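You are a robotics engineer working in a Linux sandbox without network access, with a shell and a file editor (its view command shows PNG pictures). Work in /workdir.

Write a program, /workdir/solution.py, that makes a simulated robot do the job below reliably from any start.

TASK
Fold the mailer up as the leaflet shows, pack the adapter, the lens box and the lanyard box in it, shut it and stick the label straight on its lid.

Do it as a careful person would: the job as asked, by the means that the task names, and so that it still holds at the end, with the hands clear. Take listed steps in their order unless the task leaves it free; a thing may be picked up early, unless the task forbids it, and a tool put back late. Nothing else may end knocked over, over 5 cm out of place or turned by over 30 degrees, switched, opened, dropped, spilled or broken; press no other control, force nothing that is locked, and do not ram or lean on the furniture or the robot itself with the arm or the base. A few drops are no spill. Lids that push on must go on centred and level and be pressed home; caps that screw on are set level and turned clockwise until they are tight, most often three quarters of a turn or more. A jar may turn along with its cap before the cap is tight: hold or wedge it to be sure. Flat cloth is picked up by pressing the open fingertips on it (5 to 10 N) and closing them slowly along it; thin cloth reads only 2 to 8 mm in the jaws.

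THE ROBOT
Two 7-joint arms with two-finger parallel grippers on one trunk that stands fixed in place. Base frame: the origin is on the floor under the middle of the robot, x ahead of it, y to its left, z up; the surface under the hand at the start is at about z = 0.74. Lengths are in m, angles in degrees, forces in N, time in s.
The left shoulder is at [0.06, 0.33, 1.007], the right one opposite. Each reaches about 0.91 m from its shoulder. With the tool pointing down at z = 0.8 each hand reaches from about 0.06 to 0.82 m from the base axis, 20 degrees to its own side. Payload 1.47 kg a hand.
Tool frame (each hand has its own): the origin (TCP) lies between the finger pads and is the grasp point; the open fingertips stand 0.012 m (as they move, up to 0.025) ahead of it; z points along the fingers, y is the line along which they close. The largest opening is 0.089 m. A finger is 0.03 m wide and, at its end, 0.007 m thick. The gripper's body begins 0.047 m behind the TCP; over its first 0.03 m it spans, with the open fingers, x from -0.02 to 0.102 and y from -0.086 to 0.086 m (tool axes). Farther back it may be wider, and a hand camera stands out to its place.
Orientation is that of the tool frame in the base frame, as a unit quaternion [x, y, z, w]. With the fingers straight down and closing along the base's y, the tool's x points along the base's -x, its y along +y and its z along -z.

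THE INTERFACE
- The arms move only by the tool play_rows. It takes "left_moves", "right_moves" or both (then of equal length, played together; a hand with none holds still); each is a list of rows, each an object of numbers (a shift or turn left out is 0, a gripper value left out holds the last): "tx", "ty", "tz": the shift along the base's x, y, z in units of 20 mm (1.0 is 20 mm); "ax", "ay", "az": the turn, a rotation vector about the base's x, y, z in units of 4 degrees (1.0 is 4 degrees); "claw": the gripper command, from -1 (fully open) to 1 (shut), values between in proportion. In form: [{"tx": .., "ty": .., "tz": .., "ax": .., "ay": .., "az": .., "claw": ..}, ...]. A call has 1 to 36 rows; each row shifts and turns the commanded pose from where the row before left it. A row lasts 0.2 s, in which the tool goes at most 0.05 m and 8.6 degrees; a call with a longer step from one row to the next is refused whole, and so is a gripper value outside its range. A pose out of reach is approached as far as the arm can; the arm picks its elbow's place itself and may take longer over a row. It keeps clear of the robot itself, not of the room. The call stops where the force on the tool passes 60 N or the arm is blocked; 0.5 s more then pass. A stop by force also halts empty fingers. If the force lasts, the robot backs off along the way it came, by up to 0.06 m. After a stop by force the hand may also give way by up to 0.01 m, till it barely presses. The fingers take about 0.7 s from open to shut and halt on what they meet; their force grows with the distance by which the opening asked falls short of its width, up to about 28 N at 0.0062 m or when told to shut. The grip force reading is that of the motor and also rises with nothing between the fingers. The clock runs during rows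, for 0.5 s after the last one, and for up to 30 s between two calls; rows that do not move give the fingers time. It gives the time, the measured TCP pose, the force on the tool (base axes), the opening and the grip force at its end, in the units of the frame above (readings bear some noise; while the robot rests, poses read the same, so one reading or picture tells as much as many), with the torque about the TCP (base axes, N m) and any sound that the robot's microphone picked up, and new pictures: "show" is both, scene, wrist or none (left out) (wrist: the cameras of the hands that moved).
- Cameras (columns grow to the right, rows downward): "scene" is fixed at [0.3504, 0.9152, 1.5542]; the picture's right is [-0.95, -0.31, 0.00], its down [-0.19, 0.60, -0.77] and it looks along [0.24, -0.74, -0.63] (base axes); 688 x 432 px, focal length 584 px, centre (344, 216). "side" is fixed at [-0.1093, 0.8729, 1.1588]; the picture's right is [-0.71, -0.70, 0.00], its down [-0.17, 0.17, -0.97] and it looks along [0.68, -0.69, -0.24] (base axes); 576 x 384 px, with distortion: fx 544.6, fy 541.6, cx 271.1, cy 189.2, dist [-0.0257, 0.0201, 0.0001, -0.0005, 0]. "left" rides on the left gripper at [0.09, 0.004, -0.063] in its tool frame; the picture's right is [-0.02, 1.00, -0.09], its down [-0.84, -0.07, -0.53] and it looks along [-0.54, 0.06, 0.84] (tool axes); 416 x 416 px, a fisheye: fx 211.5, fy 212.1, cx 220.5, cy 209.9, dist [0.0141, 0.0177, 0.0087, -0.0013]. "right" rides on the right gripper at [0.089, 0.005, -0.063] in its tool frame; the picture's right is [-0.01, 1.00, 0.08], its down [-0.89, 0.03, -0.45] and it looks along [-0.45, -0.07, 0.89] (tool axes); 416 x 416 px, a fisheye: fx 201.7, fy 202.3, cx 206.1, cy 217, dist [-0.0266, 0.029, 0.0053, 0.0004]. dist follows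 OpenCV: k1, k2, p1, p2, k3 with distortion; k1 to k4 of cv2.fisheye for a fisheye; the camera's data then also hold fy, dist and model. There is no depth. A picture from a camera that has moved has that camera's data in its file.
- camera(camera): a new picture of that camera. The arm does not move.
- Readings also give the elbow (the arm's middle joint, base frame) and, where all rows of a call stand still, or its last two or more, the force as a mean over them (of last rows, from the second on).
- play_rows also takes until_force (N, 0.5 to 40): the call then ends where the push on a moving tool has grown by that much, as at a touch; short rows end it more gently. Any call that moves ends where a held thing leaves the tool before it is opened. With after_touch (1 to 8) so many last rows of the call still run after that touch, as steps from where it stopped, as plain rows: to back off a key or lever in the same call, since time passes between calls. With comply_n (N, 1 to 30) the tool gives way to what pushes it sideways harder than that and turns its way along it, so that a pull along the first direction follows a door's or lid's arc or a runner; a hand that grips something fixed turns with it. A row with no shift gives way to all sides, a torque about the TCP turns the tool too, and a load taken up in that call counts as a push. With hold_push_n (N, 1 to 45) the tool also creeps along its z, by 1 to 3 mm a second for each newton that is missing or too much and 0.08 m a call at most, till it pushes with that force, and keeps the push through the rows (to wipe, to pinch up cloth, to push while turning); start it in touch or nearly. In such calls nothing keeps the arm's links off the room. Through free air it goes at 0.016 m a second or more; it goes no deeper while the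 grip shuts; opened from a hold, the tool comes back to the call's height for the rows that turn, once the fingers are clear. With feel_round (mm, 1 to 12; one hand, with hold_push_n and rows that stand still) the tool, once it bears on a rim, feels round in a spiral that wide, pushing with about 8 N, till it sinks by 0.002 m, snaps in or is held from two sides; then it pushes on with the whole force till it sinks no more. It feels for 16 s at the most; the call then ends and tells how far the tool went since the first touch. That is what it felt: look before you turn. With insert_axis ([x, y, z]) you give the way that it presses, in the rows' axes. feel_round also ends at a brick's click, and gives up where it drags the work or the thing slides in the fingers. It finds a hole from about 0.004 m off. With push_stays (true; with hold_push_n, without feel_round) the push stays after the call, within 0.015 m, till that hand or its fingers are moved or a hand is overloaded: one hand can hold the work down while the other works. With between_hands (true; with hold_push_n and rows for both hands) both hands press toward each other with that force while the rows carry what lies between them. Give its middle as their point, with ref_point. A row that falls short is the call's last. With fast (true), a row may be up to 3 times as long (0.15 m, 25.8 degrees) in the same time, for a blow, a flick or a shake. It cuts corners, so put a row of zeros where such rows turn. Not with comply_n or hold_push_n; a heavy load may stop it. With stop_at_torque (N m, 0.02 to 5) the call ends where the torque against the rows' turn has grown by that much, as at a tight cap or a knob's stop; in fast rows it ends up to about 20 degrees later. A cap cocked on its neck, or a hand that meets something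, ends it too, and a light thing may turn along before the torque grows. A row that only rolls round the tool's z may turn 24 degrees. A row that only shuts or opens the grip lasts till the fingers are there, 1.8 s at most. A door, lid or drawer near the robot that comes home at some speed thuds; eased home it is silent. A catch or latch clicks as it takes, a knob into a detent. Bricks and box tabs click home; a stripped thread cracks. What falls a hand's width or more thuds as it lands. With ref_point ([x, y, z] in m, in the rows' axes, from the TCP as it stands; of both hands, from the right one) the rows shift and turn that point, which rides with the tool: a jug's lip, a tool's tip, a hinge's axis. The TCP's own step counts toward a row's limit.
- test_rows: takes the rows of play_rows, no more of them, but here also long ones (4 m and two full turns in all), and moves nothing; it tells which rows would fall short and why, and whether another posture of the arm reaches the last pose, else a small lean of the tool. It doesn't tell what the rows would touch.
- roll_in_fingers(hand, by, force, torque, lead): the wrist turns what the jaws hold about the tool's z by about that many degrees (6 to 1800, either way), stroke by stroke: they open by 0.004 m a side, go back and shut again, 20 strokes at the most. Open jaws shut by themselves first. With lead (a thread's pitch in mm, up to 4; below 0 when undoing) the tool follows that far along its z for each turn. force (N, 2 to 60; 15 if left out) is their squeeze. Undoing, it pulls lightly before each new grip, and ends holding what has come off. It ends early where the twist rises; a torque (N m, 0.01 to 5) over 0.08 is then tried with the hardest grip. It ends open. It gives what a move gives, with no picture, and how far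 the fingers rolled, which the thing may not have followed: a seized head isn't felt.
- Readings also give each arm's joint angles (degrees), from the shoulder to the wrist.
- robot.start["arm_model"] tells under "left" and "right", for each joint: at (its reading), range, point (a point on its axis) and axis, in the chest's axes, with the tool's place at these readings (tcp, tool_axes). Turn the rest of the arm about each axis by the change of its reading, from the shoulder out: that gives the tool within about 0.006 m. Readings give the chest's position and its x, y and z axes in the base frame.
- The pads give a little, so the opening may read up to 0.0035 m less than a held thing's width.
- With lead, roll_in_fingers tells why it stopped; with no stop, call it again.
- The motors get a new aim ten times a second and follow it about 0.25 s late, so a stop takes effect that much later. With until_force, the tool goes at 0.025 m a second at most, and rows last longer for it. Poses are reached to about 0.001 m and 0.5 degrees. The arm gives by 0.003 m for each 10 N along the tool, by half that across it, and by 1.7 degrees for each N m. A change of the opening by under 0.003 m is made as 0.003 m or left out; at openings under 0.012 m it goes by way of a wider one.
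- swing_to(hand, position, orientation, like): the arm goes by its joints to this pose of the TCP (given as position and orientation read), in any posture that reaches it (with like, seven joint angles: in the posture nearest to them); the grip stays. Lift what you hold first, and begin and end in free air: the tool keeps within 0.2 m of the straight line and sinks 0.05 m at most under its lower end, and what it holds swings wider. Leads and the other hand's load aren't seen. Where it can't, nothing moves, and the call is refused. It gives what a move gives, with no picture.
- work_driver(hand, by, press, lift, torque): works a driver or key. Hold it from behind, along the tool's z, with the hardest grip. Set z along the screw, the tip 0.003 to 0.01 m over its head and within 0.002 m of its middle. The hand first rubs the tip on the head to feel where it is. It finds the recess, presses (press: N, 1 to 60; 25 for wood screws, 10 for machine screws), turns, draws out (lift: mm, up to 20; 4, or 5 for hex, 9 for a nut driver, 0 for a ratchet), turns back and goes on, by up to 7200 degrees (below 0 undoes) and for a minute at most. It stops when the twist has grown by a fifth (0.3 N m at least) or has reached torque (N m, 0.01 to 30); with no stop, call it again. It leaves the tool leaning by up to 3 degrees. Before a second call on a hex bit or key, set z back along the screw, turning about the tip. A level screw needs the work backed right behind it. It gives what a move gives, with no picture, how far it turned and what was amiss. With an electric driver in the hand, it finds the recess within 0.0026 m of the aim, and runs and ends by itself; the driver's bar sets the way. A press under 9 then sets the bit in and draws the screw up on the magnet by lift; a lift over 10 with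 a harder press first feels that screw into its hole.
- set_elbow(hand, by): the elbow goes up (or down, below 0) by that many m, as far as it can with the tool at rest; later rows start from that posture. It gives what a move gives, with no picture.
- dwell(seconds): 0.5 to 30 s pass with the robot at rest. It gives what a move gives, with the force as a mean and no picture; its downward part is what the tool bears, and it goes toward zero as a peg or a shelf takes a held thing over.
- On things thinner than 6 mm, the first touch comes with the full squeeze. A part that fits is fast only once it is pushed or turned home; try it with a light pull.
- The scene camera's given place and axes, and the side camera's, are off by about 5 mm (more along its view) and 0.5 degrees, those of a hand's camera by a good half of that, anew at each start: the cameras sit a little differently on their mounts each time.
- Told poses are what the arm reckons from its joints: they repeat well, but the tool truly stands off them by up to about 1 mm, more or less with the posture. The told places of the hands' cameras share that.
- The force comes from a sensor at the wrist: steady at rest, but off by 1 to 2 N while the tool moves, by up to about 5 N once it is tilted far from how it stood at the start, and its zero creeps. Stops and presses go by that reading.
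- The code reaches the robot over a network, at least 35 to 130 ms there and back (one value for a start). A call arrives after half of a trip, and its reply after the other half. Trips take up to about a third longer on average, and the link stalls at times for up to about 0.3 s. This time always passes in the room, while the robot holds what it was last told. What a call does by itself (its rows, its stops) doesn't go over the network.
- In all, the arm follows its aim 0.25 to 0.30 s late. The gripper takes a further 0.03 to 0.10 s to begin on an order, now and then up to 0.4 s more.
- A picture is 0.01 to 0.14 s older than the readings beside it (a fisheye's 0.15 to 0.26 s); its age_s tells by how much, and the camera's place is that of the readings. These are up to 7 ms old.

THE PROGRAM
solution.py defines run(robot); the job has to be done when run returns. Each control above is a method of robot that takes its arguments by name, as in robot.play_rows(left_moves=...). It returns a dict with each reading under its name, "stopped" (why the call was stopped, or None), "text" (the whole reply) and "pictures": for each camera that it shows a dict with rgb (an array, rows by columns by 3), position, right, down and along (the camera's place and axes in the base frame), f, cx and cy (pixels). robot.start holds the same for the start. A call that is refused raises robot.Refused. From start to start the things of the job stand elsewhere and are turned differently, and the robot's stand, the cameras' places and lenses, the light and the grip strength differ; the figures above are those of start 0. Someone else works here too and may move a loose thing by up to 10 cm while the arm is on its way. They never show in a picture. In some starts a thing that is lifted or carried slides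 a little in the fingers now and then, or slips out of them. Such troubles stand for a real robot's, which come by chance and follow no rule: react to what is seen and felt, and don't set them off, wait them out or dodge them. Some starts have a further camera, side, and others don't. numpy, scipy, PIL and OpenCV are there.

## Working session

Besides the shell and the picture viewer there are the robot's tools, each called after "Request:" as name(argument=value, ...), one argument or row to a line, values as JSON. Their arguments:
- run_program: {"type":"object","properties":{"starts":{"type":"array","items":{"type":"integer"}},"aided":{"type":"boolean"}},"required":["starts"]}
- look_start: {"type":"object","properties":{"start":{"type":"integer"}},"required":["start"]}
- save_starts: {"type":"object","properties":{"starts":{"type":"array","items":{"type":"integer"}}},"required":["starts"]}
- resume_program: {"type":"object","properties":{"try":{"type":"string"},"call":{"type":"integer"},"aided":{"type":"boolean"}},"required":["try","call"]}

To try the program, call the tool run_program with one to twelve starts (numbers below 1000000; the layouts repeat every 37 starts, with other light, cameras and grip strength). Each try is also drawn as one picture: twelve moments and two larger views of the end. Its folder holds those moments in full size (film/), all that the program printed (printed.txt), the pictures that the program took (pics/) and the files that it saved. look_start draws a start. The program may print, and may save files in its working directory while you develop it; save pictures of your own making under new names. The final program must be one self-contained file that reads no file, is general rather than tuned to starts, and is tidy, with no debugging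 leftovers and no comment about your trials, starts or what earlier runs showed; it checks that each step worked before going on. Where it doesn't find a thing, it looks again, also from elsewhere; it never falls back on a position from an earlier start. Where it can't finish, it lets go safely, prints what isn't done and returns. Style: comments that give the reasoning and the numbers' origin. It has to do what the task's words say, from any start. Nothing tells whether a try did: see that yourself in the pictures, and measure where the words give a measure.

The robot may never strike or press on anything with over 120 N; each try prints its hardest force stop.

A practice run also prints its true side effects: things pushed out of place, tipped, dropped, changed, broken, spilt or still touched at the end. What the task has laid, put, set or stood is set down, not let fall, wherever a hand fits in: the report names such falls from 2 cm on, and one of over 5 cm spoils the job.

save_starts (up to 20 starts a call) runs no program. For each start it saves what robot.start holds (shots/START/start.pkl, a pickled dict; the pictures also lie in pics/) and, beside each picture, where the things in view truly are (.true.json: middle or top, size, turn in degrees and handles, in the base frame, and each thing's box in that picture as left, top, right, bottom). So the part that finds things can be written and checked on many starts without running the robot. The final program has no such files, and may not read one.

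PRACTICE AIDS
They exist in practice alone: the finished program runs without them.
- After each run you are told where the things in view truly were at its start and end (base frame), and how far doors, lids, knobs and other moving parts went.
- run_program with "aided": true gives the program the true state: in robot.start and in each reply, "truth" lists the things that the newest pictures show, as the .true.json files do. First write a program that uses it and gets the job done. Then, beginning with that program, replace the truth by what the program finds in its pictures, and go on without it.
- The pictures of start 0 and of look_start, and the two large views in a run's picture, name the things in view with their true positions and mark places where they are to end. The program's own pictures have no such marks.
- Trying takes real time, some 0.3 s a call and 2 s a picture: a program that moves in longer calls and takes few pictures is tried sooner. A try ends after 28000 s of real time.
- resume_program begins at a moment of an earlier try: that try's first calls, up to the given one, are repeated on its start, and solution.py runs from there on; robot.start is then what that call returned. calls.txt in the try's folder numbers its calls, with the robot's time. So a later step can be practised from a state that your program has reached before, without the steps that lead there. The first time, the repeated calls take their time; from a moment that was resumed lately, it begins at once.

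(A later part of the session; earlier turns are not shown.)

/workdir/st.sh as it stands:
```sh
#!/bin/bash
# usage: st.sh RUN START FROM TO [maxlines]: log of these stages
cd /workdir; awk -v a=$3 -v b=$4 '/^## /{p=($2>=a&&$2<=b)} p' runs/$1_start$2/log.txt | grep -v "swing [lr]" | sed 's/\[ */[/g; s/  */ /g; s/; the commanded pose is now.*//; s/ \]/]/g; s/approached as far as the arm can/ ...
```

```bash
cd /workdir; ./st.sh 086 22 5 16 200 | grep -E "##|TROUB|FAIL|DONE| (45|seat|shut|back ear|gripped|held|spread|set|down|home) |click|crack|LO\(|^rolled|^wing|^label|^in box" | sed 's/RFE=-26//; s/[LR][BF]E=\(89\|90\|91\)//g; s/ t0 / /' | cut -c1-150 | head -60
```

```text
## 5 fold the left side call 160 t=315
 172 back ear L [-75 25 26] w0.0 [-1 0 0] R [44 -48 24] w2.9 [0 0 6] d[-2. -0.5 0.4] B=74 F=88 LBE=134 LFE=83  
 186 loc l m0.86/205 mv [-1 1 0] d[-0.3 -0.2 0.1] B=73(73) F=88(87) LI=1(-0) LT=1(1) lid=-0(-1)  LO(42) 
 190 loc l m0.88/233 mv [0 0 0] d[-0.1 0.1 -0.3] F=87(86) LI=1(-1) LT=1(2) lid=-0(-1)  B(74) LO(41) 
 199 loc l m0.84/207 mv [2 -1 0] d[1. -0.7 0.3] t1 B=87(87) lid=-0(-1)  F(85) LO(22) 
 202 back ear L [-77 28 39] w0.0 [-7 -2 2] R [73 48 36] w2.9 [2 1 8] d[-2. -1.7 0.3] t3 LBE=147 LO=42 
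 208 loc l m0.86/207 mv [1 -1 0] d[0.3 -1.4 0.4]  LO(30) 
 211 45 L [-79 -5 54] w51.6 [-1 0 2] R [73 47 36] w3.2 [-1 0 10] d[-0.7 -0.4 -0.6]   LI=12 LO=90 LT=98 
rolled 8677.79
 217 shut L [-86 -6 30] w16.5 [-3 -6 21] R [74 46 36] w3.2 [0 1 8] d[0.3 -1.4 -0.6] LBE=92 LFE=92 LI=91 LO=90 LT=77 
 219 seat L [-86 -6 30] w16.5 [-13 -19 46] R [74 47 36] w3.2 [0 2 6] d[0.3 -1.4 -0.6] LBE=95 LFE=93 LI=92 LO=91 LT=76 
 221 home L [-109 -7 119] w0.0 [0 0 0] R [72 48 36] w2.9 [-1 0 9] d[1.3 -0.4 0.4] LT=56  
TROUBLE Trouble("the side wall's tab has not clicked home")
 241 loc l m0.91/234 mv [0 -2 0] d[-0.1 -1. 0.3] B=86(85) F=87(86) LI=51(73) LT=56(32) lid=-0(0)  LO(49) 
 251 loc l m0.87/230 mv [0 0 -1] d[-0.1 -0.8 -0.4] B=87(86) LT=56 lid=-0(0)  F(86) LO(49) 
 254 45 L [-69 -6 48] w51.9 [-1 0 -1] R [76 48 36] w2.9 [1 0 5] d[-1.1 -0.8 -0.4] t1   LO=90 LT=59 
rolled 10635.87
 260 shut L [-90 -3 26] w9.6 [-6 -2 15] R [76 48 36] w2.9 [1 1 5] d[-1.1 -0.8 -0.4]   LI=110 LO=90 LT=70 
 [261] play_rows: ['heard: click']
 262 seat L [-90 -1 18] w9.6 [-9 -5 24] R [76 48 35] w2.9 [0 1 5] d[-1.1 -0.8 -0.4]   LI=99 LO=90 LT=82 
 264 home L [-108 -7 118] w0.0 [0 -1 0] R [77 48 36] w2.9 [0 0 7] d[-0.1 -0.8 -0.4] LO=90 LT=95  
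## 6 fold the right side call 269 t=506
 283 back ear L [-44 -47 24] w3.2 [1 0 6] R [70 29 26] w0.0 [-1 -1 0] d[-0.3 -0.5 0.2] RBE=158 RFE=84 
 300 45 L [-45 -48 24] w2.9 [1 1 7] R [79 -7 53] w51.6 [0 0 2] d[-0.5 -0.7 0.1] t1   RI=10 RO=90 RT=99 
rolled 10164.33
 306 shut L [-45 -47 24] w3.2 [1 0 7] R [87 -4 28] w14.5 [0 -6 22] d[-0.5 0.3 0.1] RBE=92 RFE=92 RI=100 RO=90 RT=72 
 308 seat L [-45 -47 24] w2.9 [1 1 6] R [87 -3 26] w14.5 [5 -18 49] d[-0.5 0.3 0.1] RBE=92 RFE=92 RI=101 RO=90 RT=71 
 310 home L [-44 -48 24] w2.9 [2 1 5] R [110 -7 120] w0.0 [-1 0 0] d[-0.5 -0.7 0.1] RI=96 RT=75 
TROUBLE Trouble("the side wall's tab has not clicked home")
 331 45 L [-45 -47 25] w2.9 [0 -1 8] R [70 -6 48] w51.9 [0 0 0] d[-0.5 -0.8 0.2]  RO=87 RT=56 
rolled 11324.53
 337 shut L [-46 -48 25] w2.9 [-1 -1 8] R [89 -4 22] w9.6 [0 0 7] d[-0.5 -0.8 0.2]  RI=110 RO=90 RT=70 
 [338] play_rows: ['heard: click']
 339 seat L [-46 -47 25] w2.9 [0 0 7] R [89 -3 18] w9.9 [6 -9 31] d[-0.5 -0.8 0.2]  RI=99 RO=90 RT=81 
 341 home L [-45 -48 25] w2.9 [-1 0 5] R [110 -7 120] w0.0 [-1 -1 0] d[-0.5 -1.8 0.2] RO=90 RT=95 
## 7 pack the lens box call 347 t=643
 359 gripped lens box seen 44.1 g7.5 L [-234 213 12] w43.2 [0 0 0] d[-0.5 -0.8 0.2] 
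 364 set L [-243 54 17] w43.2 [-1 0 0] d[-0.5 -0.8 0.2] 
 377 gripped lens box seen 45.8 g5.2 L [-246 48 10] w44.1 [-1 -1 2] d[-0.5 -0.8 0.2] 
 387 set L [35 2 12] w43.5 [0 0 1] d[-0.8 -0.8 0.1] len[35 -4 19]y-1t8
in box 1.07 [38.1 -5.4 25.3]
## 8 pack the lanyard box call 393 t=715
 405 gripped lanyard box seen 58.8 g7.8 L [-232 296 17] w57.7 [0 0 0] d[-0.7 -0.8 0.1] len[35 -5 14]y1t0
 410 set L [-244 55 22] w57.7 [0 0 0] d[-0.7 -0.8 0.1] len[35 -5 14]y1t0
 424 gripped lanyard box seen 36.1 g14.6 L [-243 52 13] w37.7 [0 2 4] d[-0.7 -0.8 0.1] len[35 -5 14]y1t0
 435 set L [-38 2 16] w37.7 [0 0 0] d[-0.6 -0.8 0.1] len[35 -5 14]y1t0 lan[-38 1 18]y1t20
in box 0.87 [-39.8 1.7 20.8]
## 9 make room for the adapter call 441 t=801
 457 held R [81 -3 72] w0.0 [-1 -2 8] d[0.3 -0.7 -0.9] len[36 -5 14]y0t0 lan[-41 1 13]y1t0
 463 spread L [-3 4 42] w38.3 [0 0 0] R [81 -3 72] w0.0 [0 -2 9] d[0.3 1.3 -0.3] len[55 -6 14]y-4t0 lan[-49 2 13]y-1t0
## 10 pack the adapter call 464 t=849
 476 gripped adapter seen 39.0 g18.2 L [-197 150 15] w40.0 [0 1 1] R [81 -3 72] w0.0 [-1 -1 8] d[0.3 1.3 -0.3] len[55 -6 14]y-4t0 lan[-49 2 13]y0t0
 486 set L [-3 5 15] w40.0 [0 1 0] d[0.3 1.8 -0.2] len[55 -6 14]y-4t0 lan[-49 2 12]y0t0 ada[-2 5 18]y0t0
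in box 0.87 [-2.4 1.9 29.8]
## 11 fold the right wing call 491 t=900
 501 swept L [-30 -47 38] w3.2 [0 1 7] R [48 45 110] w13.3 [0 -1 -1] d[-0.5 -0.1 -0.6] t1 lid=-3 RW=164 
wing 96
## 12 fold the left wing call 506 t=935
wing 98
## 13 crease the tuck call 521 t=971
```

```bash
cd /workdir && wc -l src/*.py dev/armstart.py dev/dbg.py && cat mk.sh && cat src/a_head.py && cat src/f_job.py
```

```text
    90 src/a_head.py
   259 src/b_arm.py
    77 src/c_model.py
   325 src/d_vision.py
   137 src/e_plan.py
   663 src/f_job.py
   366 src/g_pack.py
     2 dev/armstart.py
   111 dev/dbg.py
  2030 total
#!/bin/bash
# usage: mk.sh ['python statements appended']
cd /workdir; (cat src/*.py dev/armstart.py dev/dbg.py; echo; echo "$1") > solution.py && python -c "exec(open('/workdir/solution.py').read())"
import re
from collections import namedtuple
from functools import partial
from itertools import product

import cv2
import numpy as np
from scipy import ndimage, sparse
from scipy.sparse.csgraph import dijkstra
from scipy.spatial.transform import Rotation

HANDS = ("left", "right")
HAND = {-1: "left", 1: "right"}  # the hand that serves each side of the mailer
UP = np.array([0.0, 0.0, 1.0])
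DOWN = -UP


class Trouble(Exception):
    """A step did not work; the text says which."""


# ---------------------------------------------------------------- geometry

def vec(*values):
    return np.array(values, float)


def unit(v):
    v = np.asarray(v, float)
    return v / np.linalg.norm(v, axis=-1, keepdims=True)


def sin(degrees):
    return np.sin(np.radians(degrees))


def cos(degrees):
    return np.cos(np.radians(degrees))


def heading(x, y):
    return np.degrees(np.arctan2(y, x))


def wrap(degrees, period=360):
    return (degrees + period / 2) % period - period / 2


def turn(axis, degrees):
    """Rotation matrix about a unit axis."""
    return cv2.Rodrigues(np.asarray(axis, float) * np.radians(degrees))[0]


def turn_between(first, second):
    """Rotation vector, in degrees, that takes one orientation to the other."""
    return Rotation.from_matrix(second @ first.T).as_rotvec(degrees=True)


def from_rotvec(degrees):
    return cv2.Rodrigues(np.radians(np.asarray(degrees, float)))[0]


def aim(camera, lean_u=0.0, lean_v=0.0):
    """Tool orientation: fingers down and the hand's camera toward the heading
    `camera`, then the wrist leaned over toward +u and +v by so many degrees."""
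    upright = turn(UP, camera) @ np.diag([1.0, -1.0, -1.0])
    return from_rotvec([-lean_v, lean_u, 0]) @ upright


class Frame:
    """A level frame (u, v, z) with its origin on the table. With side = -1 it
    is mirrored in u, so that one description of a move serves both hands."""

    def __init__(self, origin, yaw, side=1):
        self.origin, self.yaw, self.side = np.array(origin, float), float(yaw), side
        self.axes = turn(UP, yaw) @ np.diag([side, 1.0, 1.0])

    def mirrored(self, side):
        return Frame(self.origin, self.yaw, side)

    def point(self, local):
        return self.origin + np.asarray(local, float) @ self.axes.T

    def local(self, point):
        return (np.asarray(point, float) - self.origin) @ self.axes

    def orient(self, tool):
        return self.axes @ tool @ np.diag([1.0, self.side, 1.0])




# ---------------------------------------------------------------- looking round

MAILER_SPREADS = {"x": 12, "y": 12, "yaw": 5}
FEEDER_SPREADS = {"x": 10, "y": 10, "yaw": 6}
ITEM_SPREADS = {"x": 8, "y": 8, "yaw": 10, "width": 2, "length": 3, "height": 0.6}
MOUNT_SPREADS = (2, 2, 5, 0.3, 0.3, 0.3)  # the data sheet's errors, most along the view


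def arc(first, last, step=10):
    """Angles from just after `first` up to `last`."""
    return np.linspace(first, last, int(abs(last - first) / step) + 2)[1:]


def stay(seconds):
    return Way(rows=round(5 * seconds))


def check(condition, trouble):
    if not condition:
        raise Trouble(trouble)


class Bench:
    """What is known of the things on the table, and the moves and looks that
    all steps share. A side, -1 or 1, names the left or the right hand."""

    def __init__(self, robot):
        self.robot, self.hands = robot, Hands(robot)
        self.mounts = {hand: np.zeros(6) for hand in HANDS}
        self.mailer = {"z": 740.0}  # its pose and the angles of its creases
        self.feeder = self.tray = self.plan = None
        self.place = None  # the frame in which the mailer is meant to lie
        self.clicks_before = {}  # side: how many had been heard before its wall was rolled in
        self.widths, self.packed = {}, {}  # name: its width as seen, and as felt when it was packed
        self.carried = {}  # side: the waypoint at which that hand can safely let go of its load
        self.grip = None  # how the thing that is being packed was taken

    @property
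    def frame(self):
        return frame_of(self.mailer)

    @property
    def table(self):
        return self.mailer["z"]

    def at(self, side, tip, tool, opening=0.0, frame=None, **details):
        """A waypoint in the mailer's frame, with +u toward that hand's side,
        or in another frame as it is."""
        return self.hands.way(HAND[side], frame or self.frame.mirrored(side), tip, tool, opening, **details)

    def shifted(self, side, shift, **details):
        return Way(self.hands.command[HAND[side]].position + shift, **details)

    def facing(self, side, point):
        """The frame under a shoulder with v toward a point, and the point's v."""
        shoulder = self.hands.arms[HAND[side]].shoulder[:2]
        out = point[:2] - shoulder
        return Frame((*shoulder, self.table), heading(*out) - 90), np.linalg.norm(out)

    def go(self, side, ways, other=(), **options):
        """Moves a hand, and the other one along. Tells whether a touch ended it."""
        stopped = self.hands.move({HAND[side]: ways, HAND[-side]: other}, **options)
        check(not stopped or "as much as was asked" in stopped, stopped)
        return bool(stopped)

    def travel(self, side, way, height=165, **options):
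        """Crosses over to a pose, high enough to dip without meeting the feeder."""
        stopped = self.hands.travel(HAND[side], way, self.table + height, **options)
        check(not stopped, stopped)

    def let_go(self):
        """Takes the load off each hand, opens it unless it carries something,
        and draws it back out of the work."""
        for side, hand in HAND.items():
            position, tool = self.hands.position(hand), self.hands.tool(hand)
            opening = None if side in self.carried else min(self.hands.opening(hand) + 16, OPEN)
            back = position - 100 * tool[:, 2] * (position[2] < self.table + 220)
            for way in (Way(position, tool, rows=2), Way(opening=opening, rows=2),
                        Way(back, rows=6), Way(back + UP * max(0, self.table + 150 - back[2]))):
                self.hands.move({hand: [way]})

    def put_back(self, side):
        """Lowers a hand's load where it came from until it touches down."""
        way = self.carried.pop(side)._replace(opening=None)
        self.travel(side, way._replace(position=way.position + 45 * UP), 130)
        self.go(side, [way], until_force=4)
        self.let_go()

    def overlook(self, side, x=420, y=190, z=260):
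        """Holds a camera high over the table, looking straight down."""
        self.travel(side, self.at(side, (side * y, x, z), aim(90, 0, -30), OPEN, Frame((0, 0, self.table), -90)), 220)

    def park(self, side):
        self.overlook(side, 470, 400, 240)

    def station(self, side):
        """Beside the mailer, where the camera looks down along its walls."""
        self.travel(side, self.at(side, (200, 0, 125), aim(180, 30)))

    def look(self, side):
        hand = HAND[side]
        self.hands.call(self.robot.dwell, seconds=0.5)  # a picture is up to 0.26 s old
        picture = self.robot.camera(camera=hand)["pictures"][hand]
        return View(picture, hand, self.mounts[hand], self.hands.balls(hand))

    def lookouts(self, sides, views=()):
        """The views at hand, and then new ones from one place after another."""
        if views:
            yield views
        for place in ((420, 190, 260), (500, 340, 280), (560, 160, 280)):
            for side in sides:
                self.overlook(side, *place)
            yield [self.look(side) for side in sides]

    @staticmethod
    def find(name, lookouts, *sought):
        """Searches set after set of views. Returns the values and those views."""
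        for views in lookouts:
            found = search(views, *sought)
            if found.match > GOOD_MATCH:
                return found.values, views
        raise Trouble(f"the {name} is not to be seen")

    def locate(self, side, *creases, enough=SURE_MATCH):
        """Takes the mailer's pose and these creases' angles from a new picture.
        Unless the expected ones match well enough, others are tried too.
        If it isn't near where it was, it is searched for."""
        views, spreads = [self.look(side)], {**MAILER_SPREADS, **dict.fromkeys(creases, 8)}
        values, match = fit(views, "card", mailer_shape, self.mailer, spreads)
        covered = partial(cover, views, "card", mailer_shape)
        for name, angle in product(creases, (0, 45, 90)):
            if match < enough and abs(angle - self.mailer[name]) > 20:
                other = fit(views, "card", mailer_shape, {**self.mailer, name: angle}, spreads)
                if other.match > match + 0.05 and covered(other.values) > covered(values):
                    values, match = other
        if match < GOOD_MATCH:
            before = self.hands.command[HAND[side]]
            values, views = self.find("mailer", self.lookouts([side], views), "card", mailer_shape,
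                                      self.mailer, spreads, 20)
            self.travel(side, before)
        self.mailer = values
        return views[0]

    def touch_blank(self, side):
        """The table's height, felt through the panel nearest to that arm."""
        spots = self.frame.point([(0, 0, 0), (0, 150, 0), (-120, 0, 0), (120, 0, 0)])
        frame, ahead = min((self.facing(side, spot) for spot in spots), key=lambda each: abs(each[1] - 500))
        above = partial(self.at, side, tool=aim(90), frame=frame, corner=DOWN)
        self.travel(side, above((0, ahead, 14)))
        check(self.go(side, [above((0, ahead, -6), rows=14)], until_force=3), "the blank was not felt")
        self.hands.call(self.robot.dwell, seconds=0.5)
        height = self.hands.fingertips(HAND[side])[2] - CARD
        self.go(side, [above((0, ahead, 120))])
        return height

    def calibrate(self, views, spreads):
        """Fits how the cameras sit on the hands, along with the flat blank's
        pose: only the true mounts make views from all sides agree."""
        mounts = {(hand, index): spread for hand in HANDS for index, spread in enumerate(MOUNT_SPREADS)}

        def shape(values, view):
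            view.mount[:] = [values[view.hand, index] for index in range(6)]
            return mailer_shape(values, view)

        start = {**self.mailer, **dict.fromkeys(mounts, 0.0)}
        values, match = fit_edges(views, "card", shape, start, {**spreads, **mounts}, start)
        self.mailer = {name: values[name] for name in self.mailer}
        return match > 0.9

    def survey(self):
        """Finds the blank, the table's height and what stands round about."""
        spreads = {**MAILER_SPREADS, "z": 8}
        self.mailer, views = self.find("blank", self.lookouts((1, -1)), "card", mailer_shape,
                                       {**self.mailer, **dict.fromkeys(PANELS, 0.0)}, spreads, CARD)
        middle = self.frame.point((0, 50, 0))
        near = 1 if middle[1] < 0 else -1
        for side in (-near, near):
            self.park(-side)
            frame, ahead = self.facing(side, middle)
            ahead = min(ahead, 570)
            for tip, tool in (((-30, ahead, 170), aim(180)), ((0, ahead - 40, 130), aim(90, 0, -25)),
                              ((30, ahead, 170), aim(0))):
                self.travel(side, self.at(side, tip, tool, OPEN, frame))
                views.append(self.look(side))
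        check(self.calibrate(views, spreads), "the blank moved while it was being looked at")
        self.mailer["z"] = self.touch_blank(near)
        check(self.calibrate(views, MAILER_SPREADS), "the table was not felt where it was seen")
        self.park(near)
        views = [self.look(1), self.look(-1)] + views[:2]
        self.feeder, _ = self.find("label", self.lookouts([1], views[::2]), "dark", feeder_shape,
                                   {"z": self.table}, FEEDER_SPREADS, 50)
        self.find_tray(views[1::2])
        self.plan = self.floorplan(other_card(views, self.mailer))

    def find_tray(self, views):
        """The floor is as dark as the tray, so it is sought under its row of things."""
        places = []
        for name, size in ITEMS.items():
            item, views = self.find(name, self.lookouts([-1], views), name, block_shape,
                                    sized(self.table + TRAY_FLOOR, size), ITEM_SPREADS, 15)
            places.append(frame_of(item).origin)
        row = max((first - second for first, second in product(places, places)), key=np.linalg.norm)
        under = values_of(Frame(np.mean(places, axis=0), heading(*row[:2]) + 90))
        self.tray = fit(views, "dark", block_shape, {**under, **sized(self.table, TRAY_SIZE)},
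                        {**MAILER_SPREADS, "width": 6, "length": 8}).values

    def floorplan(self, leaflet):
        """The table reaches at least round all that stands on it."""
        tray = frame_of(self.tray).point(SQUARE * size_of(self.tray))
        feeder = frame_of(self.feeder).point(SQUARE * FEEDER_SIZE + FEEDER_MIDDLE)
        label = frame_of(self.feeder).point(SQUARE * LABEL_SIZE)
        return Floorplan(tray, [feeder, label, *leaflet], np.vstack([tray, feeder, self.frame.point(0.9 * BLANK)]),
                         {side: self.hands.arms[hand].shoulder for side, hand in HAND.items()})


# ---------------------------------------------------------------- folding

INWARD = vec(-1, 0, 0)
FORWARD = vec(0, -1, 0)
RAISED = 38  # a wall at this angle has room for a fingertip behind it
UPRIGHT = 74  # from here on, the ears of a wall fit within the side walls


class Folding(Bench):
    """A crease comes to rest at a little over half the angle to which it was
    bent, so what is to stand upright by itself is bent far over and held."""

    def on_face(self, side, angles, panel, u, v, tool, **details):
        """The shut fingertips against the outer face of a folded panel."""
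        normal = panel_poses(angles)[panel][0] @ UP
        return self.at(side, folded(angles, panel, u, v, -CARD / 2), tool, corner=normal, **details)

    def pressing(self, side, u, v, force, lean=12, opening=0.0):
        """Waypoints that set the fingertips down softly and hold the card there."""
        above = partial(self.at, side, tool=aim(0, lean), opening=opening, corner=DOWN)
        return [above((u, v, CARD + 14)), above((u, v, CARD + 3), rows=2), above((u, v, CARD - 2), rows=3),
                above((u, v, CARD), push=force, rows=4)]

    def tipped(self, side, way, degrees, pivot=115):
        """A waypoint that goes along as the mailer is tipped toward that side."""
< truncated lines 347-528 >
..., 12, 62)
        self.travel(1, self.at(1, (190, 0, 100), aim(0, 12), 62), 120)
        self.go(1, hold); self.note('held', -1)
        self.go(-1, [crank(angle) for angle in arc(self.mailer["back"] - 12, 95)]
                + [crank(110, 160, 50, (50, 8)), crank(122, 150, 45, (42, 12)), crank(129, 95, 15, (28, 14)),
                   crank(132, 70, -25, (25, 12)), crank(136, 50, -45, (27, 7)),
                   crank(142, 50, -45, (27, 7), push=vec(0, -9, -30), rows=3), stay(4)]); self.note('pressed', -1)
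        self.go(-1, [crank(136, 50, -45, (27, 7), rows=2), self.at(-1, (-25, 70, 55), aim(180, 38, 5), rows=3),
                     self.at(-1, (30, 130, 70), aim(180, 45), rows=3), self.at(-1, (190, 130, 100), aim(180, 35))])
        self.go(1, hold[1::-1] + [self.at(1, (200, 0, 90), aim(0, 12), 62), self.aside(1)])
        self.mailer.update(back=82.0, lid=0.0)
        self.station(-1)
        self.locate(-1, "back", "lid")
        check(self.mailer["back"] > UPRIGHT, "the back wall does not stay up")

    def sweep_back_ear(self, side, yielding, z=26):
        """The back wall yields by so many degrees under this push, and the finger follows it."""
        def tips(tool, *places, z=z):
            return [self.at(side, (u, v, z), tool) for u, v in places]

        give, behind, back = 40 * cos(self.mailer["back"] - yielding), aim(205, 50, -15), aim(165, 55, -15)
        self.go(side, tips(behind, (146, 0), (146, 92), z=z + 26) + tips(behind, (124, 92)))
        self.go(side, tips(behind, (122, 35), (114, 22)) + tips(back, (95, 15), (79, 19 + give), (71, 26 + give))
                + [stay(2.4)], stride=18); self.note('back ear', side)
        self.go(side, tips(back, (90, 22), (125, 22)) + [self.at(side, (190, 0, 110), aim(180, 30))])
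        self.station(side)

    def fold_ears(self, side):
        """Sweeps each ear in to about 150 degrees."""
        def tips(*places, z=26):
            return [self.at(side, (u, v, z), aim(180, 35)) for u, v in places]

        self.go(side, tips((130, -88), z=80) + tips((122, -88)))
        self.go(side, tips((122, -35), (114, -21), (95, -16), (79, -18), (73, -25)) + [stay(2.4)], stride=18); self.note('front ear', side)
        self.go(side, tips((125, -22)))
        self.sweep_back_ear(side, 12 if side < 0 else 0)
        ears = [f"{HAND[side]} {end} ear" for end in ("front", "back")]
        self.mailer.update(dict.fromkeys(ears, 85.0))
        view = self.locate(side, "front", "back", "lid")
        print("ears", [flap_angle(view, self.mailer, ear) for ear in ears])
        check(min(flap_angle(view, self.mailer, ear) for ear in ears) > 68, "an ear does not stay in")

    def raise_side(self, side, grip, walls):
        """Tipping the mailer lifts the side wall, so that a finger gets under it."""
        def lifting(u, z, lean, **details):
            tool = aim(180, lean)
            return self.at(side, vec(u, -10, z) - FINGER[0] * tool[:, 0], tool, **details)

        self.go(side, [lifting(245, 120, 53)], [self.tipped(-side, grip._replace(rows=5), 17)])
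        self.go(side, [lifting(225, 85, 53, rows=2), lifting(180, 62, 53, rows=3)]); self.note('under', side)
        self.go(side, [lifting(172, 62, 53, rows=5), lifting(148, 82, 50, rows=2), lifting(90, 102, 40, rows=3), stay(2)],
                [grip._replace(rows=5), self.hands.pushing(HAND[-side], grip, 8 * DOWN)]); self.note('90', side)
        self.go(side, [lifting(160, 95, 35), self.at(side, (200, 0, 125), aim(180, 30))])
        self.mailer.update(zip(walls, (40.0, 0.0, 0.0)))
        self.locate(side, "front", "back", "lid", *walls)
        check(self.mailer[walls[0]] > 20, "the side wall has not come up")

    def hold_back(self, side):
        """Reaches in over the flat ear and under the wing, takes the back wall
        by its end and sets it up. Under 82 degrees its ear is in the side wall's
        way, and over 90 the wing is. Returns the grip."""
        def jaws(angle, back=0.0, opening=0.0, **details):
            tool = turn((1, 0, 0), angle - 90) @ aim(180, 65)
            tip = folded({"back": angle}, "back", 77, HALF_V + 35)
            return self.at(side, tip - back * tool[:, 2], tool, opening, **details)

        now = partial(jaws, self.mailer["back"])
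        self.go(side, [self.aside(side)])
        self.travel(side, now(80, 46), 130)
        self.go(side, [now(0, 46, rows=5), now(), PAUSE, PAUSE, now(push=7 * DOWN, rows=2)]); self.note('on', side)
        self.go(side, [jaws(angle, push=7 * DOWN, rows=2) for angle in arc(self.mailer["back"], 87, 6)]); self.note('upright', side)
        self.mailer["back"] = 87.0
        self.locate(-side, "front", "back", "lid", HAND[-side] + " outer")
        check(self.mailer["back"] > 81, "the back wall does not come upright")
        if self.mailer[HAND[-side] + " outer"] < 30:  # the ear sticks out, and its corner holds that wall down
            self.sweep_back_ear(-side, 0, 38)
            self.locate(-side, HAND[-side] + " outer")
        return jaws(87)

    def roll_side(self, side, walls):
        """The inner pad leads the wall's end over the ears and down inside;
        the jaws squeeze the double wall and drag its tab into the base's slot,
        and a press from above clicks it home.
        A wall that has sprung out again is curled, and the outer pad brings it up."""
        def astride(u, z, opening, lean=0, pad=INWARD, **details):
            return self.at(side, (u, -6, z), aim(-90, lean) @ turn((0, 1, 0), -8), opening, pad=pad, **details)

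        if self.mailer[walls[1]] + self.mailer[walls[2]] < 45:
            under = np.clip(self.mailer[walls[0]] - 12, 14, 30)
            over = [astride(HALF_U + 135, 66, 56), astride(HALF_U + 132, 120 * sin(under), 56),
                    astride(HALF_U + 110 * cos(under), 120 * sin(under), 56)]
            over += [astride(u, z, 56) for u, z in ((175, 74), (140, 95), (107, 103), (72, 92))]
            over += [astride(53, 66, 56, -4, rows=3), astride(53, 50, 52, -9, rows=2)]
        else:
            over = [astride(*place, pad=-INWARD, rows=2) for place in (
                (180, 100, 70, 48), (180, 42, 70, 48), (96, 43, 70, 48), (96, 43, 62, 30), (96, 44, 52, 8))]
        clicks = self.clicks_before.setdefault(side, self.hands.clicks)
        self.go(side, [self.at(side, (215, -15, 100), aim(180)), over[0]])
        self.mailer.update(zip(walls, (50.0, 45.0, 55.0)))
        self.go(side, over, stride=18); self.note('45', side)
        view = self.look(side)
        rolled, missed = (cover([view], "card", mailer_shape, {**self.mailer, **dict(zip(walls, angles))})
                          for angles in ((90, 90, 30), (30, 0, 0)))
        print("rolled", rolled - missed)
        check(rolled > missed, "the side wall has not come along")
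        self.go(side, [astride(57, 30, 46, -14)], stride=12); self.note('130', side)
        self.go(side, [astride(70, 17, 33, -14), astride(79, 14, 19, -9), astride(87.5, 18, 6, -2), PAUSE], stride=5); self.note('shut', side)
        self.go(side, [astride(87.5, 3, 6, -2, rows=6), PAUSE], stride=5); self.note('seat', side)
        self.go(side, [astride(87.5, 13, 6, -2, rows=2), astride(76, 16, 30, rows=2), astride(76, 75, 30), astride(88, 75, 0, -8),
                       astride(88, 63, 0, -8, rows=2), astride(88, 62, 0, -8, push=18 * DOWN, rows=4), stay(2),
                       astride(88, 75, 0, -8, rows=3), astride(110, 120, 0)]); self.note('home', side)
        check(self.hands.clicks > clicks, "the side wall's tab has not clicked home")
        self.mailer.update(dict.fromkeys(walls + [f"{HAND[side]} {end} ear" for end in ("front", "back")], 90.0))
        self.go(side, [self.at(side, (190, -20, 140), aim(-120))])
        self.station(side)

    def fold_side(self, side):
        """Until the first side holds it, the back wall has to be held upright."""
        first, walls = side < 0, [f"{HAND[side]} {part}" for part in ("outer", "top", "inner")]
        self.face(side, *walls)
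        grip = self.hold(-side)
        if sum(self.mailer[wall] for wall in walls) < 17:
            self.fold_ears(side)
            self.raise_side(side, grip, walls)
        if not first:
            self.roll_side(side, walls)
            self.release(-side, grip)
            self.go(-side, [self.aside(-side)])
            return
        self.place = self.plan.box_place(self.frame)
        if self.strayed(10):
            self.shift_box(-side, grip)
        else:
            self.release(-side, grip)
        self.locate(side, "front", "back", "lid", *walls)
        grip = self.hold_back(-side)
        self.roll_side(side, walls)
        self.release(-side, grip, 46, 80)

    def fold_wing(self, side):
        """One finger sweeps the wing forward and round until the jaws pinch it
        against the lid, which that push draws forward from its rest."""
        def jaws(u, v, z=80, lean=60, opening=45, **details):
            return self.at(side, (u, v, z), aim(180, lean), opening, pad=FORWARD, **details)

        self.face(side)
        grip, wing = self.hold(-side), f"{HAND[side]} wing"
        behind = folded(self.mailer, "lid", 0, 140)[1] + 32
        self.go(side, [jaws(185, 50, 100, 50), jaws(165, behind, 84), jaws(120, behind)])
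        self.go(side, [jaws(120, 26), jaws(113, 14), jaws(98, 16, 90, 65), jaws(76, 22, 101, 70, 40),
                       jaws(58, 28, 106, 75, 28), jaws(50, 36, 106, 75, 16), jaws(48, 38, 106, 75, 13), stay(3)], stride=12); self.note('swept', side)
        self.go(side, [jaws(58, 20, 106, 75, 40), jaws(90, 18, 106, 70), jaws(190, 10, 110, 50),
                       self.at(side, (200, 0, 125), aim(180, 30))], stride=25)
        self.mailer[wing] = 92.0
        view = self.locate(side, "back", "lid")
        print("wing", flap_angle(view, self.mailer, wing))
        self.release(-side, grip)
        self.go(-side, [self.at(-side, (60, -70, 120), aim(0, 10), 32), self.aside(-side)])
        check(flap_angle(view, self.mailer, wing) > 85, "the wing does not stay in")

    def backstop(self):
        """The right fingertips behind the back wall, so that the box can't tip or slide back."""
        tool = aim(90, 52, 18)
        return [self.at(1, (190, 65, 120), tool), self.at(1, (130, 78, 70), tool),
                self.at(1, (45, 62, 24), tool, corner=FORWARD),
                self.at(1, (25, HALF_V - 1, 20), tool, corner=FORWARD, rows=3)]

    def set_backstop(self):
        self.travel(1, self.backstop()[0])
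        self.station(-1)
        self.locate(-1, "back", "lid", "tuck")
        self.go(1, self.backstop())

    def crease_tuck(self):
        """Takes the tuck from its side and turns it; the lid follows on its spring."""
        def pinch(lid, tuck, opening=0.0, u=62, v=226, back=90, **details):
            angles = {"back": back, "lid": lid, "tuck": tuck}
            tool = panel_poses(angles)["tuck"][0] @ np.array([[0, 0, -1], [-1, 0, 0], [0, 1, 0]])
            return self.at(-1, folded(angles, "tuck", u, v), tool, opening, **details)

        self.face(-1, "tuck")
        self.set_backstop()
        now = partial(pinch, self.mailer["lid"], self.mailer["tuck"], back=self.mailer["back"])
        self.travel(-1, self.at(-1, (190, 40, 220), aim(0, 80)))
        self.go(-1, [now(45, 130), now(45, rows=3), now()]); self.note('pinched', -1)
        self.go(-1, [pinch(angle / 6, angle) for angle in arc(self.mailer["tuck"], 95, 8)]
                + [pinch(angle, 95) for angle in arc(16, 25, 8)] + [stay(2)]); self.note('tuck', -1)
        self.go(-1, [pinch(angle, 120 - angle) for angle in arc(25, 50, 5)] + [stay(2)]); self.note('lid', -1)
        self.go(-1, [pinch(30, 56, rows=4), pinch(30, 56, 36), pinch(30, 56, 36, 62, 272, rows=2),
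                     pinch(30, 56, 36, 130, 280), self.at(-1, (200, -40, 170), aim(0, 60))])
        self.mailer.update(lid=24.0, tuck=51.0)
        self.go(1, self.backstop()[::-1])
        self.station(-1)
        self.locate(-1, "back", "lid", "tuck")
        check(self.mailer["tuck"] > 35, "the tuck does not stay bent")

    def tuck_in(self):
        """With the jaws astride the lid's corner, the front finger steers the
        tuck behind the front wall; then the back one presses the lid down."""
        def astride(lid, tuck, down, lean, opening, clear=0.0, **details):
            angles = {"back": 90, "lid": max(lid, self.mailer["lid"]), "tuck": max(tuck, self.mailer["tuck"])}
            spot = folded(angles, "tuck", 0, 194.5 + down, -CARD / 2 - clear)
            return self.at(-1, spot, aim(180, 0, lean), opening, pad=FORWARD, **details)

        def on_lid(lid, opening, lean, **details):
            spot = folded({"back": 90, "lid": lid}, "lid", 0, 156.5, -CARD / 2)
            return self.at(-1, spot, aim(180, 0, lean), opening, pad=-FORWARD, **details)

        self.set_backstop()
        self.go(-1, [self.at(-1, (110, -20, 175), aim(180, 15), 60), astride(26, 52, 39, 0, 60, 18),
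                     astride(33, 58, 40, 0, 56, rows=3), PAUSE]); self.note('on', -1)
        self.go(-1, [astride(39, 72, 39, 0, 54), astride(42, 87, 38, 0, 54), astride(44, 103, 37, -2, 50),
                     astride(46, 120, 36, -11, 41), PAUSE], stride=6); self.note('114', -1)
        self.go(-1, [astride(54, 120, 36, -19, 41), astride(62, 118, 35, -24, 41), PAUSE], stride=6); self.note('in', -1)
        self.go(-1, [on_lid(68, 41, -17), on_lid(74, 42, -10), on_lid(80, 46, -4), on_lid(93, 46, 0), PAUSE], stride=4); self.note('down', -1)
        self.go(-1, [on_lid(80, 46, 0, rows=2), self.at(-1, (0, -28, 165), aim(180), 46)],
                [stay(1)] + self.backstop()[::-1])
        self.mailer.update(back=91.0, lid=85.0, tuck=92.0)

    def tucked(self):
        """The tuck is some 25 mm deep in the mailer, and stays, with the lid at
        70 degrees. Seen from above, an open lid would be edge on."""
        self.travel(-1, self.at(-1, (190, 0, 110), aim(180, 55)))
        self.locate(-1, "lid", "tuck", enough=1)
        return self.mailer["lid"] > 66

    def shut_lid(self):
        """The last look is from behind, where a front edge that is still up stands out against the table."""
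        if self.mailer["lid"] < 35 or not self.tucked():
            self.tuck_in()
            check(self.tucked(), "the tuck has not stayed in")
        above = partial(self.at, -1, tool=aim(90))
        self.travel(-1, above((0, -24, 115)), 125)
        self.go(-1, [above((0, -24, BOX_TOP - 3)), above((0, -24, BOX_TOP - 3), push=12 * DOWN, rows=3)], until_force=22)
        self.go(-1, [stay(4)]); self.note('home', -1)
        pressed = self.hands.fingertips("left")[2] - self.table
        self.go(-1, [above((0, -24, 70), rows=3), above((0, -24, 115)), above((0, 0, 125))])
        self.mailer.update(lid=88.0, tuck=90.0)
        self.locate(-1, "lid")
        check(pressed < BOX_TOP + 2 and self.mailer["lid"] > 83, "the lid is not down")
```

```bash
cd /workdir && sed -n 255,445p src/f_job.py
```

```text
            self.locate(side)
            if np.linalg.norm(jaws(105).position - above.position) < 10:
                break
        idle = self.hands.force(HAND[side])[2]
        self.go(side, [jaws(90, OPEN), jaws(12, OPEN)])
        for z in (-1.5, -3, -4.5):  # the thin edges are safe only between tips that bear on the table
            self.go(side, [jaws(z, OPEN, rows=4), stay(0.6), jaws(z), PAUSE]); self.note('pinch', side)
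            if self.hands.force(HAND[side])[2] > idle + 2.5:
                break
        check(80 < self.hands.opening(HAND[side]) < 86.5, "the blank's side wall is not in the jaws")
        return jaws

    def place_blank(self):
        """Drags the blank to where both hands have room, facing the robot."""
        for _ in range(6):
            carry = self.plan.next_carry(self.frame)
            if carry is None:
                self.place = self.frame
                return
            pinch, frames = carry
            planned, jaws = self.frame, self.pinch_blank(*pinch)
            if np.linalg.norm(self.frame.origin - planned.origin) < 15:
                # Should it slip out, the hand stops, and it lies about there.
                hand = HAND[pinch.side]
                self.hands.move({hand: [jaws(3)] + [jaws(4, frame=frame) for frame in frames[1:]]}, carrying=True)
                self.mailer.update(values_of(min(frames, key=lambda frame: np.linalg.norm(
                    jaws(4, frame=frame).position - self.hands.position(hand)))))
            self.go(pinch.side, [self.shifted(pinch.side, 3 * DOWN), PAUSE, Way(opening=OPEN),
                                 self.shifted(pinch.side, 12 * UP, rows=2), jaws(125, OPEN)])
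            self.locate(pinch.side)
            self.park(pinch.side)
        raise Trouble("the blank does not follow the hand")

    def strayed(self, allowed=20):
        """Whether a corner of the base is that far from where it is meant to be."""
        return np.linalg.norm(self.frame.point(BASE) - self.place.point(BASE), axis=1).max() > allowed

    def face(self, side, *creases):
        """One hand looks at its side of the mailer while the other stands by.
        A mailer that has strayed is brought back by its front wall, or as a blank."""
        for _ in range(3):
            self.travel(-side, self.aside(-side))
            self.station(side)
            view = self.locate(side, "front", "back", "lid", *creases)
            if not self.strayed():
                return view
            if self.mailer["front"] < UPRIGHT:
                self.park(-1)
                self.park(1)
                self.place_blank()
            else:
                self.shift_box(-side, self.hold(-side))
        raise Trouble("the mailer does not stay in its place")

    def shift_box(self, side, grip):
        self.mailer.update(values_of(self.place))
        self.go(side, [grip._replace(position=grip.position + 2 * UP), self.rim_grip(side, lift=2, rows=8)],
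                [Way(), self.at(-side, (200, 0, 125), aim(180, 30), rows=8)], carrying=True)
        self.release(side, self.rim_grip(side))

    def roomy_side(self):
        """The hand with more room between its shoulder and the front wall."""
        return 1 if self.place.point((0, -250, 0))[1] > 0 else -1

    def raise_front(self):
        """One hand lifts its side of the blank, so that the other can take
        the front wall by its faces and turn it up against the table."""
        def astride(angle, opening=0.0, back=0.0, **details):
            tool = aim(180, 0, max(angle, 48) - 90)
            rim = folded({"front": angle}, "front", -30, -HALF_V - WALL, -CARD / 2)
            return self.at(side, rim + (26 - back) * tool[:, 2], tool, opening, pad=FORWARD, **details)

        def lifted(way, degrees=20):
            return self.tipped(side, way, degrees, HALF_U)

        side = self.roomy_side()
        self.face(side)
        if self.mailer["front"] > RAISED:
            return
        jaws = self.pinch_blank(-side, -side, 90 - 90 * side)
        self.go(-side, [lifted(jaws(degrees / 2), degrees) for degrees in arc(0, 20, 5)], carrying=True)
        self.travel(side, lifted(astride(0, 64, 70)))
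        self.go(side, [lifted(astride(0, 64, rows=5)), PAUSE]
                + [lifted(astride(angle, 64 - 1.2 * angle)) for angle in arc(0, 48, 8)] + [lifted(astride(48))])
        self.go(side, [lifted(astride(48), degrees) for degrees in arc(20, 0, 2.5)],
                [lifted(jaws(degrees / 2 + 1), degrees) for degrees in arc(20, 0, 2.5)]); self.note('down', side)
        self.go(-side, [jaws(1, OPEN), jaws(12, OPEN, rows=2), jaws(100, OPEN),
                        self.at(-side, (225, 0, 130), aim(180, 30), OPEN)])
        self.go(side, [astride(angle) for angle in arc(48, 100, 8)] + [stay(1.6)]
                + [astride(angle) for angle in arc(100, 56, 8)]
                + [Way(opening=30), astride(56, 30, 70)._replace(opening=None)])
        self.mailer["front"] = 52.0
        self.locate(-side, "front")
        check(self.mailer["front"] > RAISED, "the front wall has not come up")

    def crease_front(self):
        """The ears stop the wall at about 145 degrees, which leaves it at 83."""
        def against(angle, lean, radius, **details):
            return self.on_face(side, {"front": angle}, "front", 35, -HALF_V - radius, aim(90, 0, -lean), **details)

        side = self.roomy_side()
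        self.face(side)
        hold, ready = self.pressing(-side, 45, 25, vec(0, -4, -35), 20), self.at(side, (35, -115, 70), aim(90, 0, -40))
        self.travel(-side, self.at(-side, (90, 25, 100), aim(0, 20)))
        self.travel(side, ready)
        self.go(side, [self.at(side, (35, -104, 22), aim(90, 0, -40))], [self.at(-side, (45, 25, 70), aim(0, 20))] + hold)
        self.go(side, [against(angle, 40, 44) for angle in arc(36, 110, 14)]
                + [against(125, 32, 47), against(138, 25, 50),
                   against(142, 25, 50, push=vec(0, 9, -30), rows=3), stay(4)]); self.note('pressed', side)
        self.go(side, [against(138, 25, 50, rows=2), against(110, 30, 50), against(80, 35, 50), ready])
        self.go(-side, hold[1::-1] + [self.at(-side, (60, 0, 90), aim(0, 15)), self.aside(-side)])
        self.mailer["front"] = 82.0
        self.station(side)
        self.locate(side, "front")
        check(self.mailer["front"] > UPRIGHT, "the front wall does not stay up")

    def rim_grip(self, side, opening=0.0, lift=0.0, **details):
        """The jaws astride the front wall, above what is packed."""
        u, z, lean = (30, 38, 2) if self.packed else (45, 25, 15)
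        return self.at(side, (u, -HALF_V - 0.5, z + lift), aim(0, lean, -1), opening, **details)

    def hold(self, side):
        """Takes the front wall and bears down on it. Returns the grip."""
        self.go(side, [self.at(side, (60, -60, 105), aim(0, 10), 32), self.rim_grip(side, 32, 55),
                       self.rim_grip(side, 32, rows=3), self.rim_grip(side), self.rim_grip(side, push=7 * DOWN)])
        return self.rim_grip(side)

    def release(self, side, grip, opening=32, back=60):
        self.go(side, [grip._replace(rows=2), Way(opening=opening), Way(grip.position - back * grip.tool[:, 2])])

    def aside(self, side):
        """Where a hand waits to hold the front wall."""
        return self.at(side, (190, -70, 130), aim(0, 10), 32)

    def crank(self, angle, radius=162, u=55, lean=(53, -3), camera=180, **details):
        """The left fingertips behind the back wall, lid and tuck, which turn as one."""
        return self.on_face(-1, {"back": angle}, "back", u, HALF_V + radius, aim(camera, *lean), **details)

    def raise_back(self):
        """Tipping the blank lifts its left side, so that a finger gets under the tuck.
        It stays there afterwards, or the lid's weight might rock the blank back."""
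        grip, hold = self.hold(1), self.pressing(1, 45, -16, 30 * DOWN)
        tool = aim(115, 53, -7)  # the hand's narrow side passes the wing
        self.go(1, [self.tipped(1, grip._replace(rows=5), 17)],
                [self.at(-1, (190, 160, 130), aim(140, 40)), self.at(-1, (150, 225, 100), tool)])
        self.go(-1, [self.at(-1, (u, 230, z), tool, rows=2) for u, z in ((110, 52), (78, 26), (58, 17))]); self.note('under', -1)
        # The finger levels out as it takes the weight, or the tuck would slide off it.
        self.go(1, [grip._replace(rows=6)], [self.at(-1, (44, 224, 42), aim(120, 72, -7), rows=6)])
        self.release(1, grip)
        self.go(1, [self.at(1, (45, -12, 75), aim(0, 12), rows=3)] + hold); self.note('held', -1)
        self.go(-1, [self.crank(30, 172, 48, (64, -5), 140), self.crank(42, 164, 52, (56, -4), 165)]
                + [self.crank(angle) for angle in arc(45, 95)] + [stay(3)]); self.note('up', -1)
        self.go(-1, [self.crank(angle) for angle in arc(95, 32, 14)])
        self.go(1, hold[1::-1] + [self.at(1, (150, -5, 50), aim(0, 12))])
        self.mailer["back"] = 42.0
        self.station(1)
        self.locate(1, "back", "lid")
        check(self.mailer["back"] > 28, "the back wall has not come up")

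    def fold_back(self):
        """The lid swings over the base, so the right hand holds the blank by its
        side wall. The last push wedges the blank forward: it is made near to that
        hand, whose jaws are open so that the blank can't turn under them."""
        crank = self.crank
        self.face(-1)
        if self.mailer["back"] < 30:
            self.raise_back()
        else:
            self.go(-1, [crank(self.mailer["back"] - 12, u=u) for u in (185, 55)])
        hold = self.pressing(1, 190, 0, vec(0, 5, -35), 12, 62)
        self.travel(1, self.at(1, (190, 0, 100), aim(0, 12), 62), 120)
        self.go(1, hold); self.note('held', -1)
        self.go(-1, [crank(angle) for angle in arc(self.mailer["back"] - 12, 95)]
                + [crank(110, 160, 50, (50, 8)), crank(122, 150, 45, (42, 12)), crank(129, 95, 15, (28, 14)),
                   crank(132, 70, -25, (25, 12)), crank(136, 50, -45, (27, 7)),
                   crank(142, 50, -45, (27, 7), push=vec(0, -9, -30), rows=3), stay(4)]); self.note('pressed', -1)
        self.go(-1, [crank(136, 50, -45, (27, 7), rows=2), self.at(-1, (-25, 70, 55), aim(180, 38, 5), rows=3),
                     self.at(-1, (30, 130, 70), aim(180, 45), rows=3), self.at(-1, (190, 130, 100), aim(180, 35))])
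        self.go(1, hold[1::-1] + [self.at(1, (200, 0, 90), aim(0, 12), 62), self.aside(1)])
        self.mailer.update(back=82.0, lid=0.0)
        self.station(-1)
        self.locate(-1, "back", "lid")
        check(self.mailer["back"] > UPRIGHT, "the back wall does not stay up")

    def sweep_back_ear(self, side, yielding, z=26):
        """The back wall yields by so many degrees under this push, and the finger follows it."""
        def tips(tool, *places, z=z):
            return [self.at(side, (u, v, z), tool) for u, v in places]

        give, behind, back = 40 * cos(self.mailer["back"] - yielding), aim(205, 50, -15), aim(165, 55, -15)
        self.go(side, tips(behind, (146, 0), (146, 92), z=z + 26) + tips(behind, (124, 92)))
```

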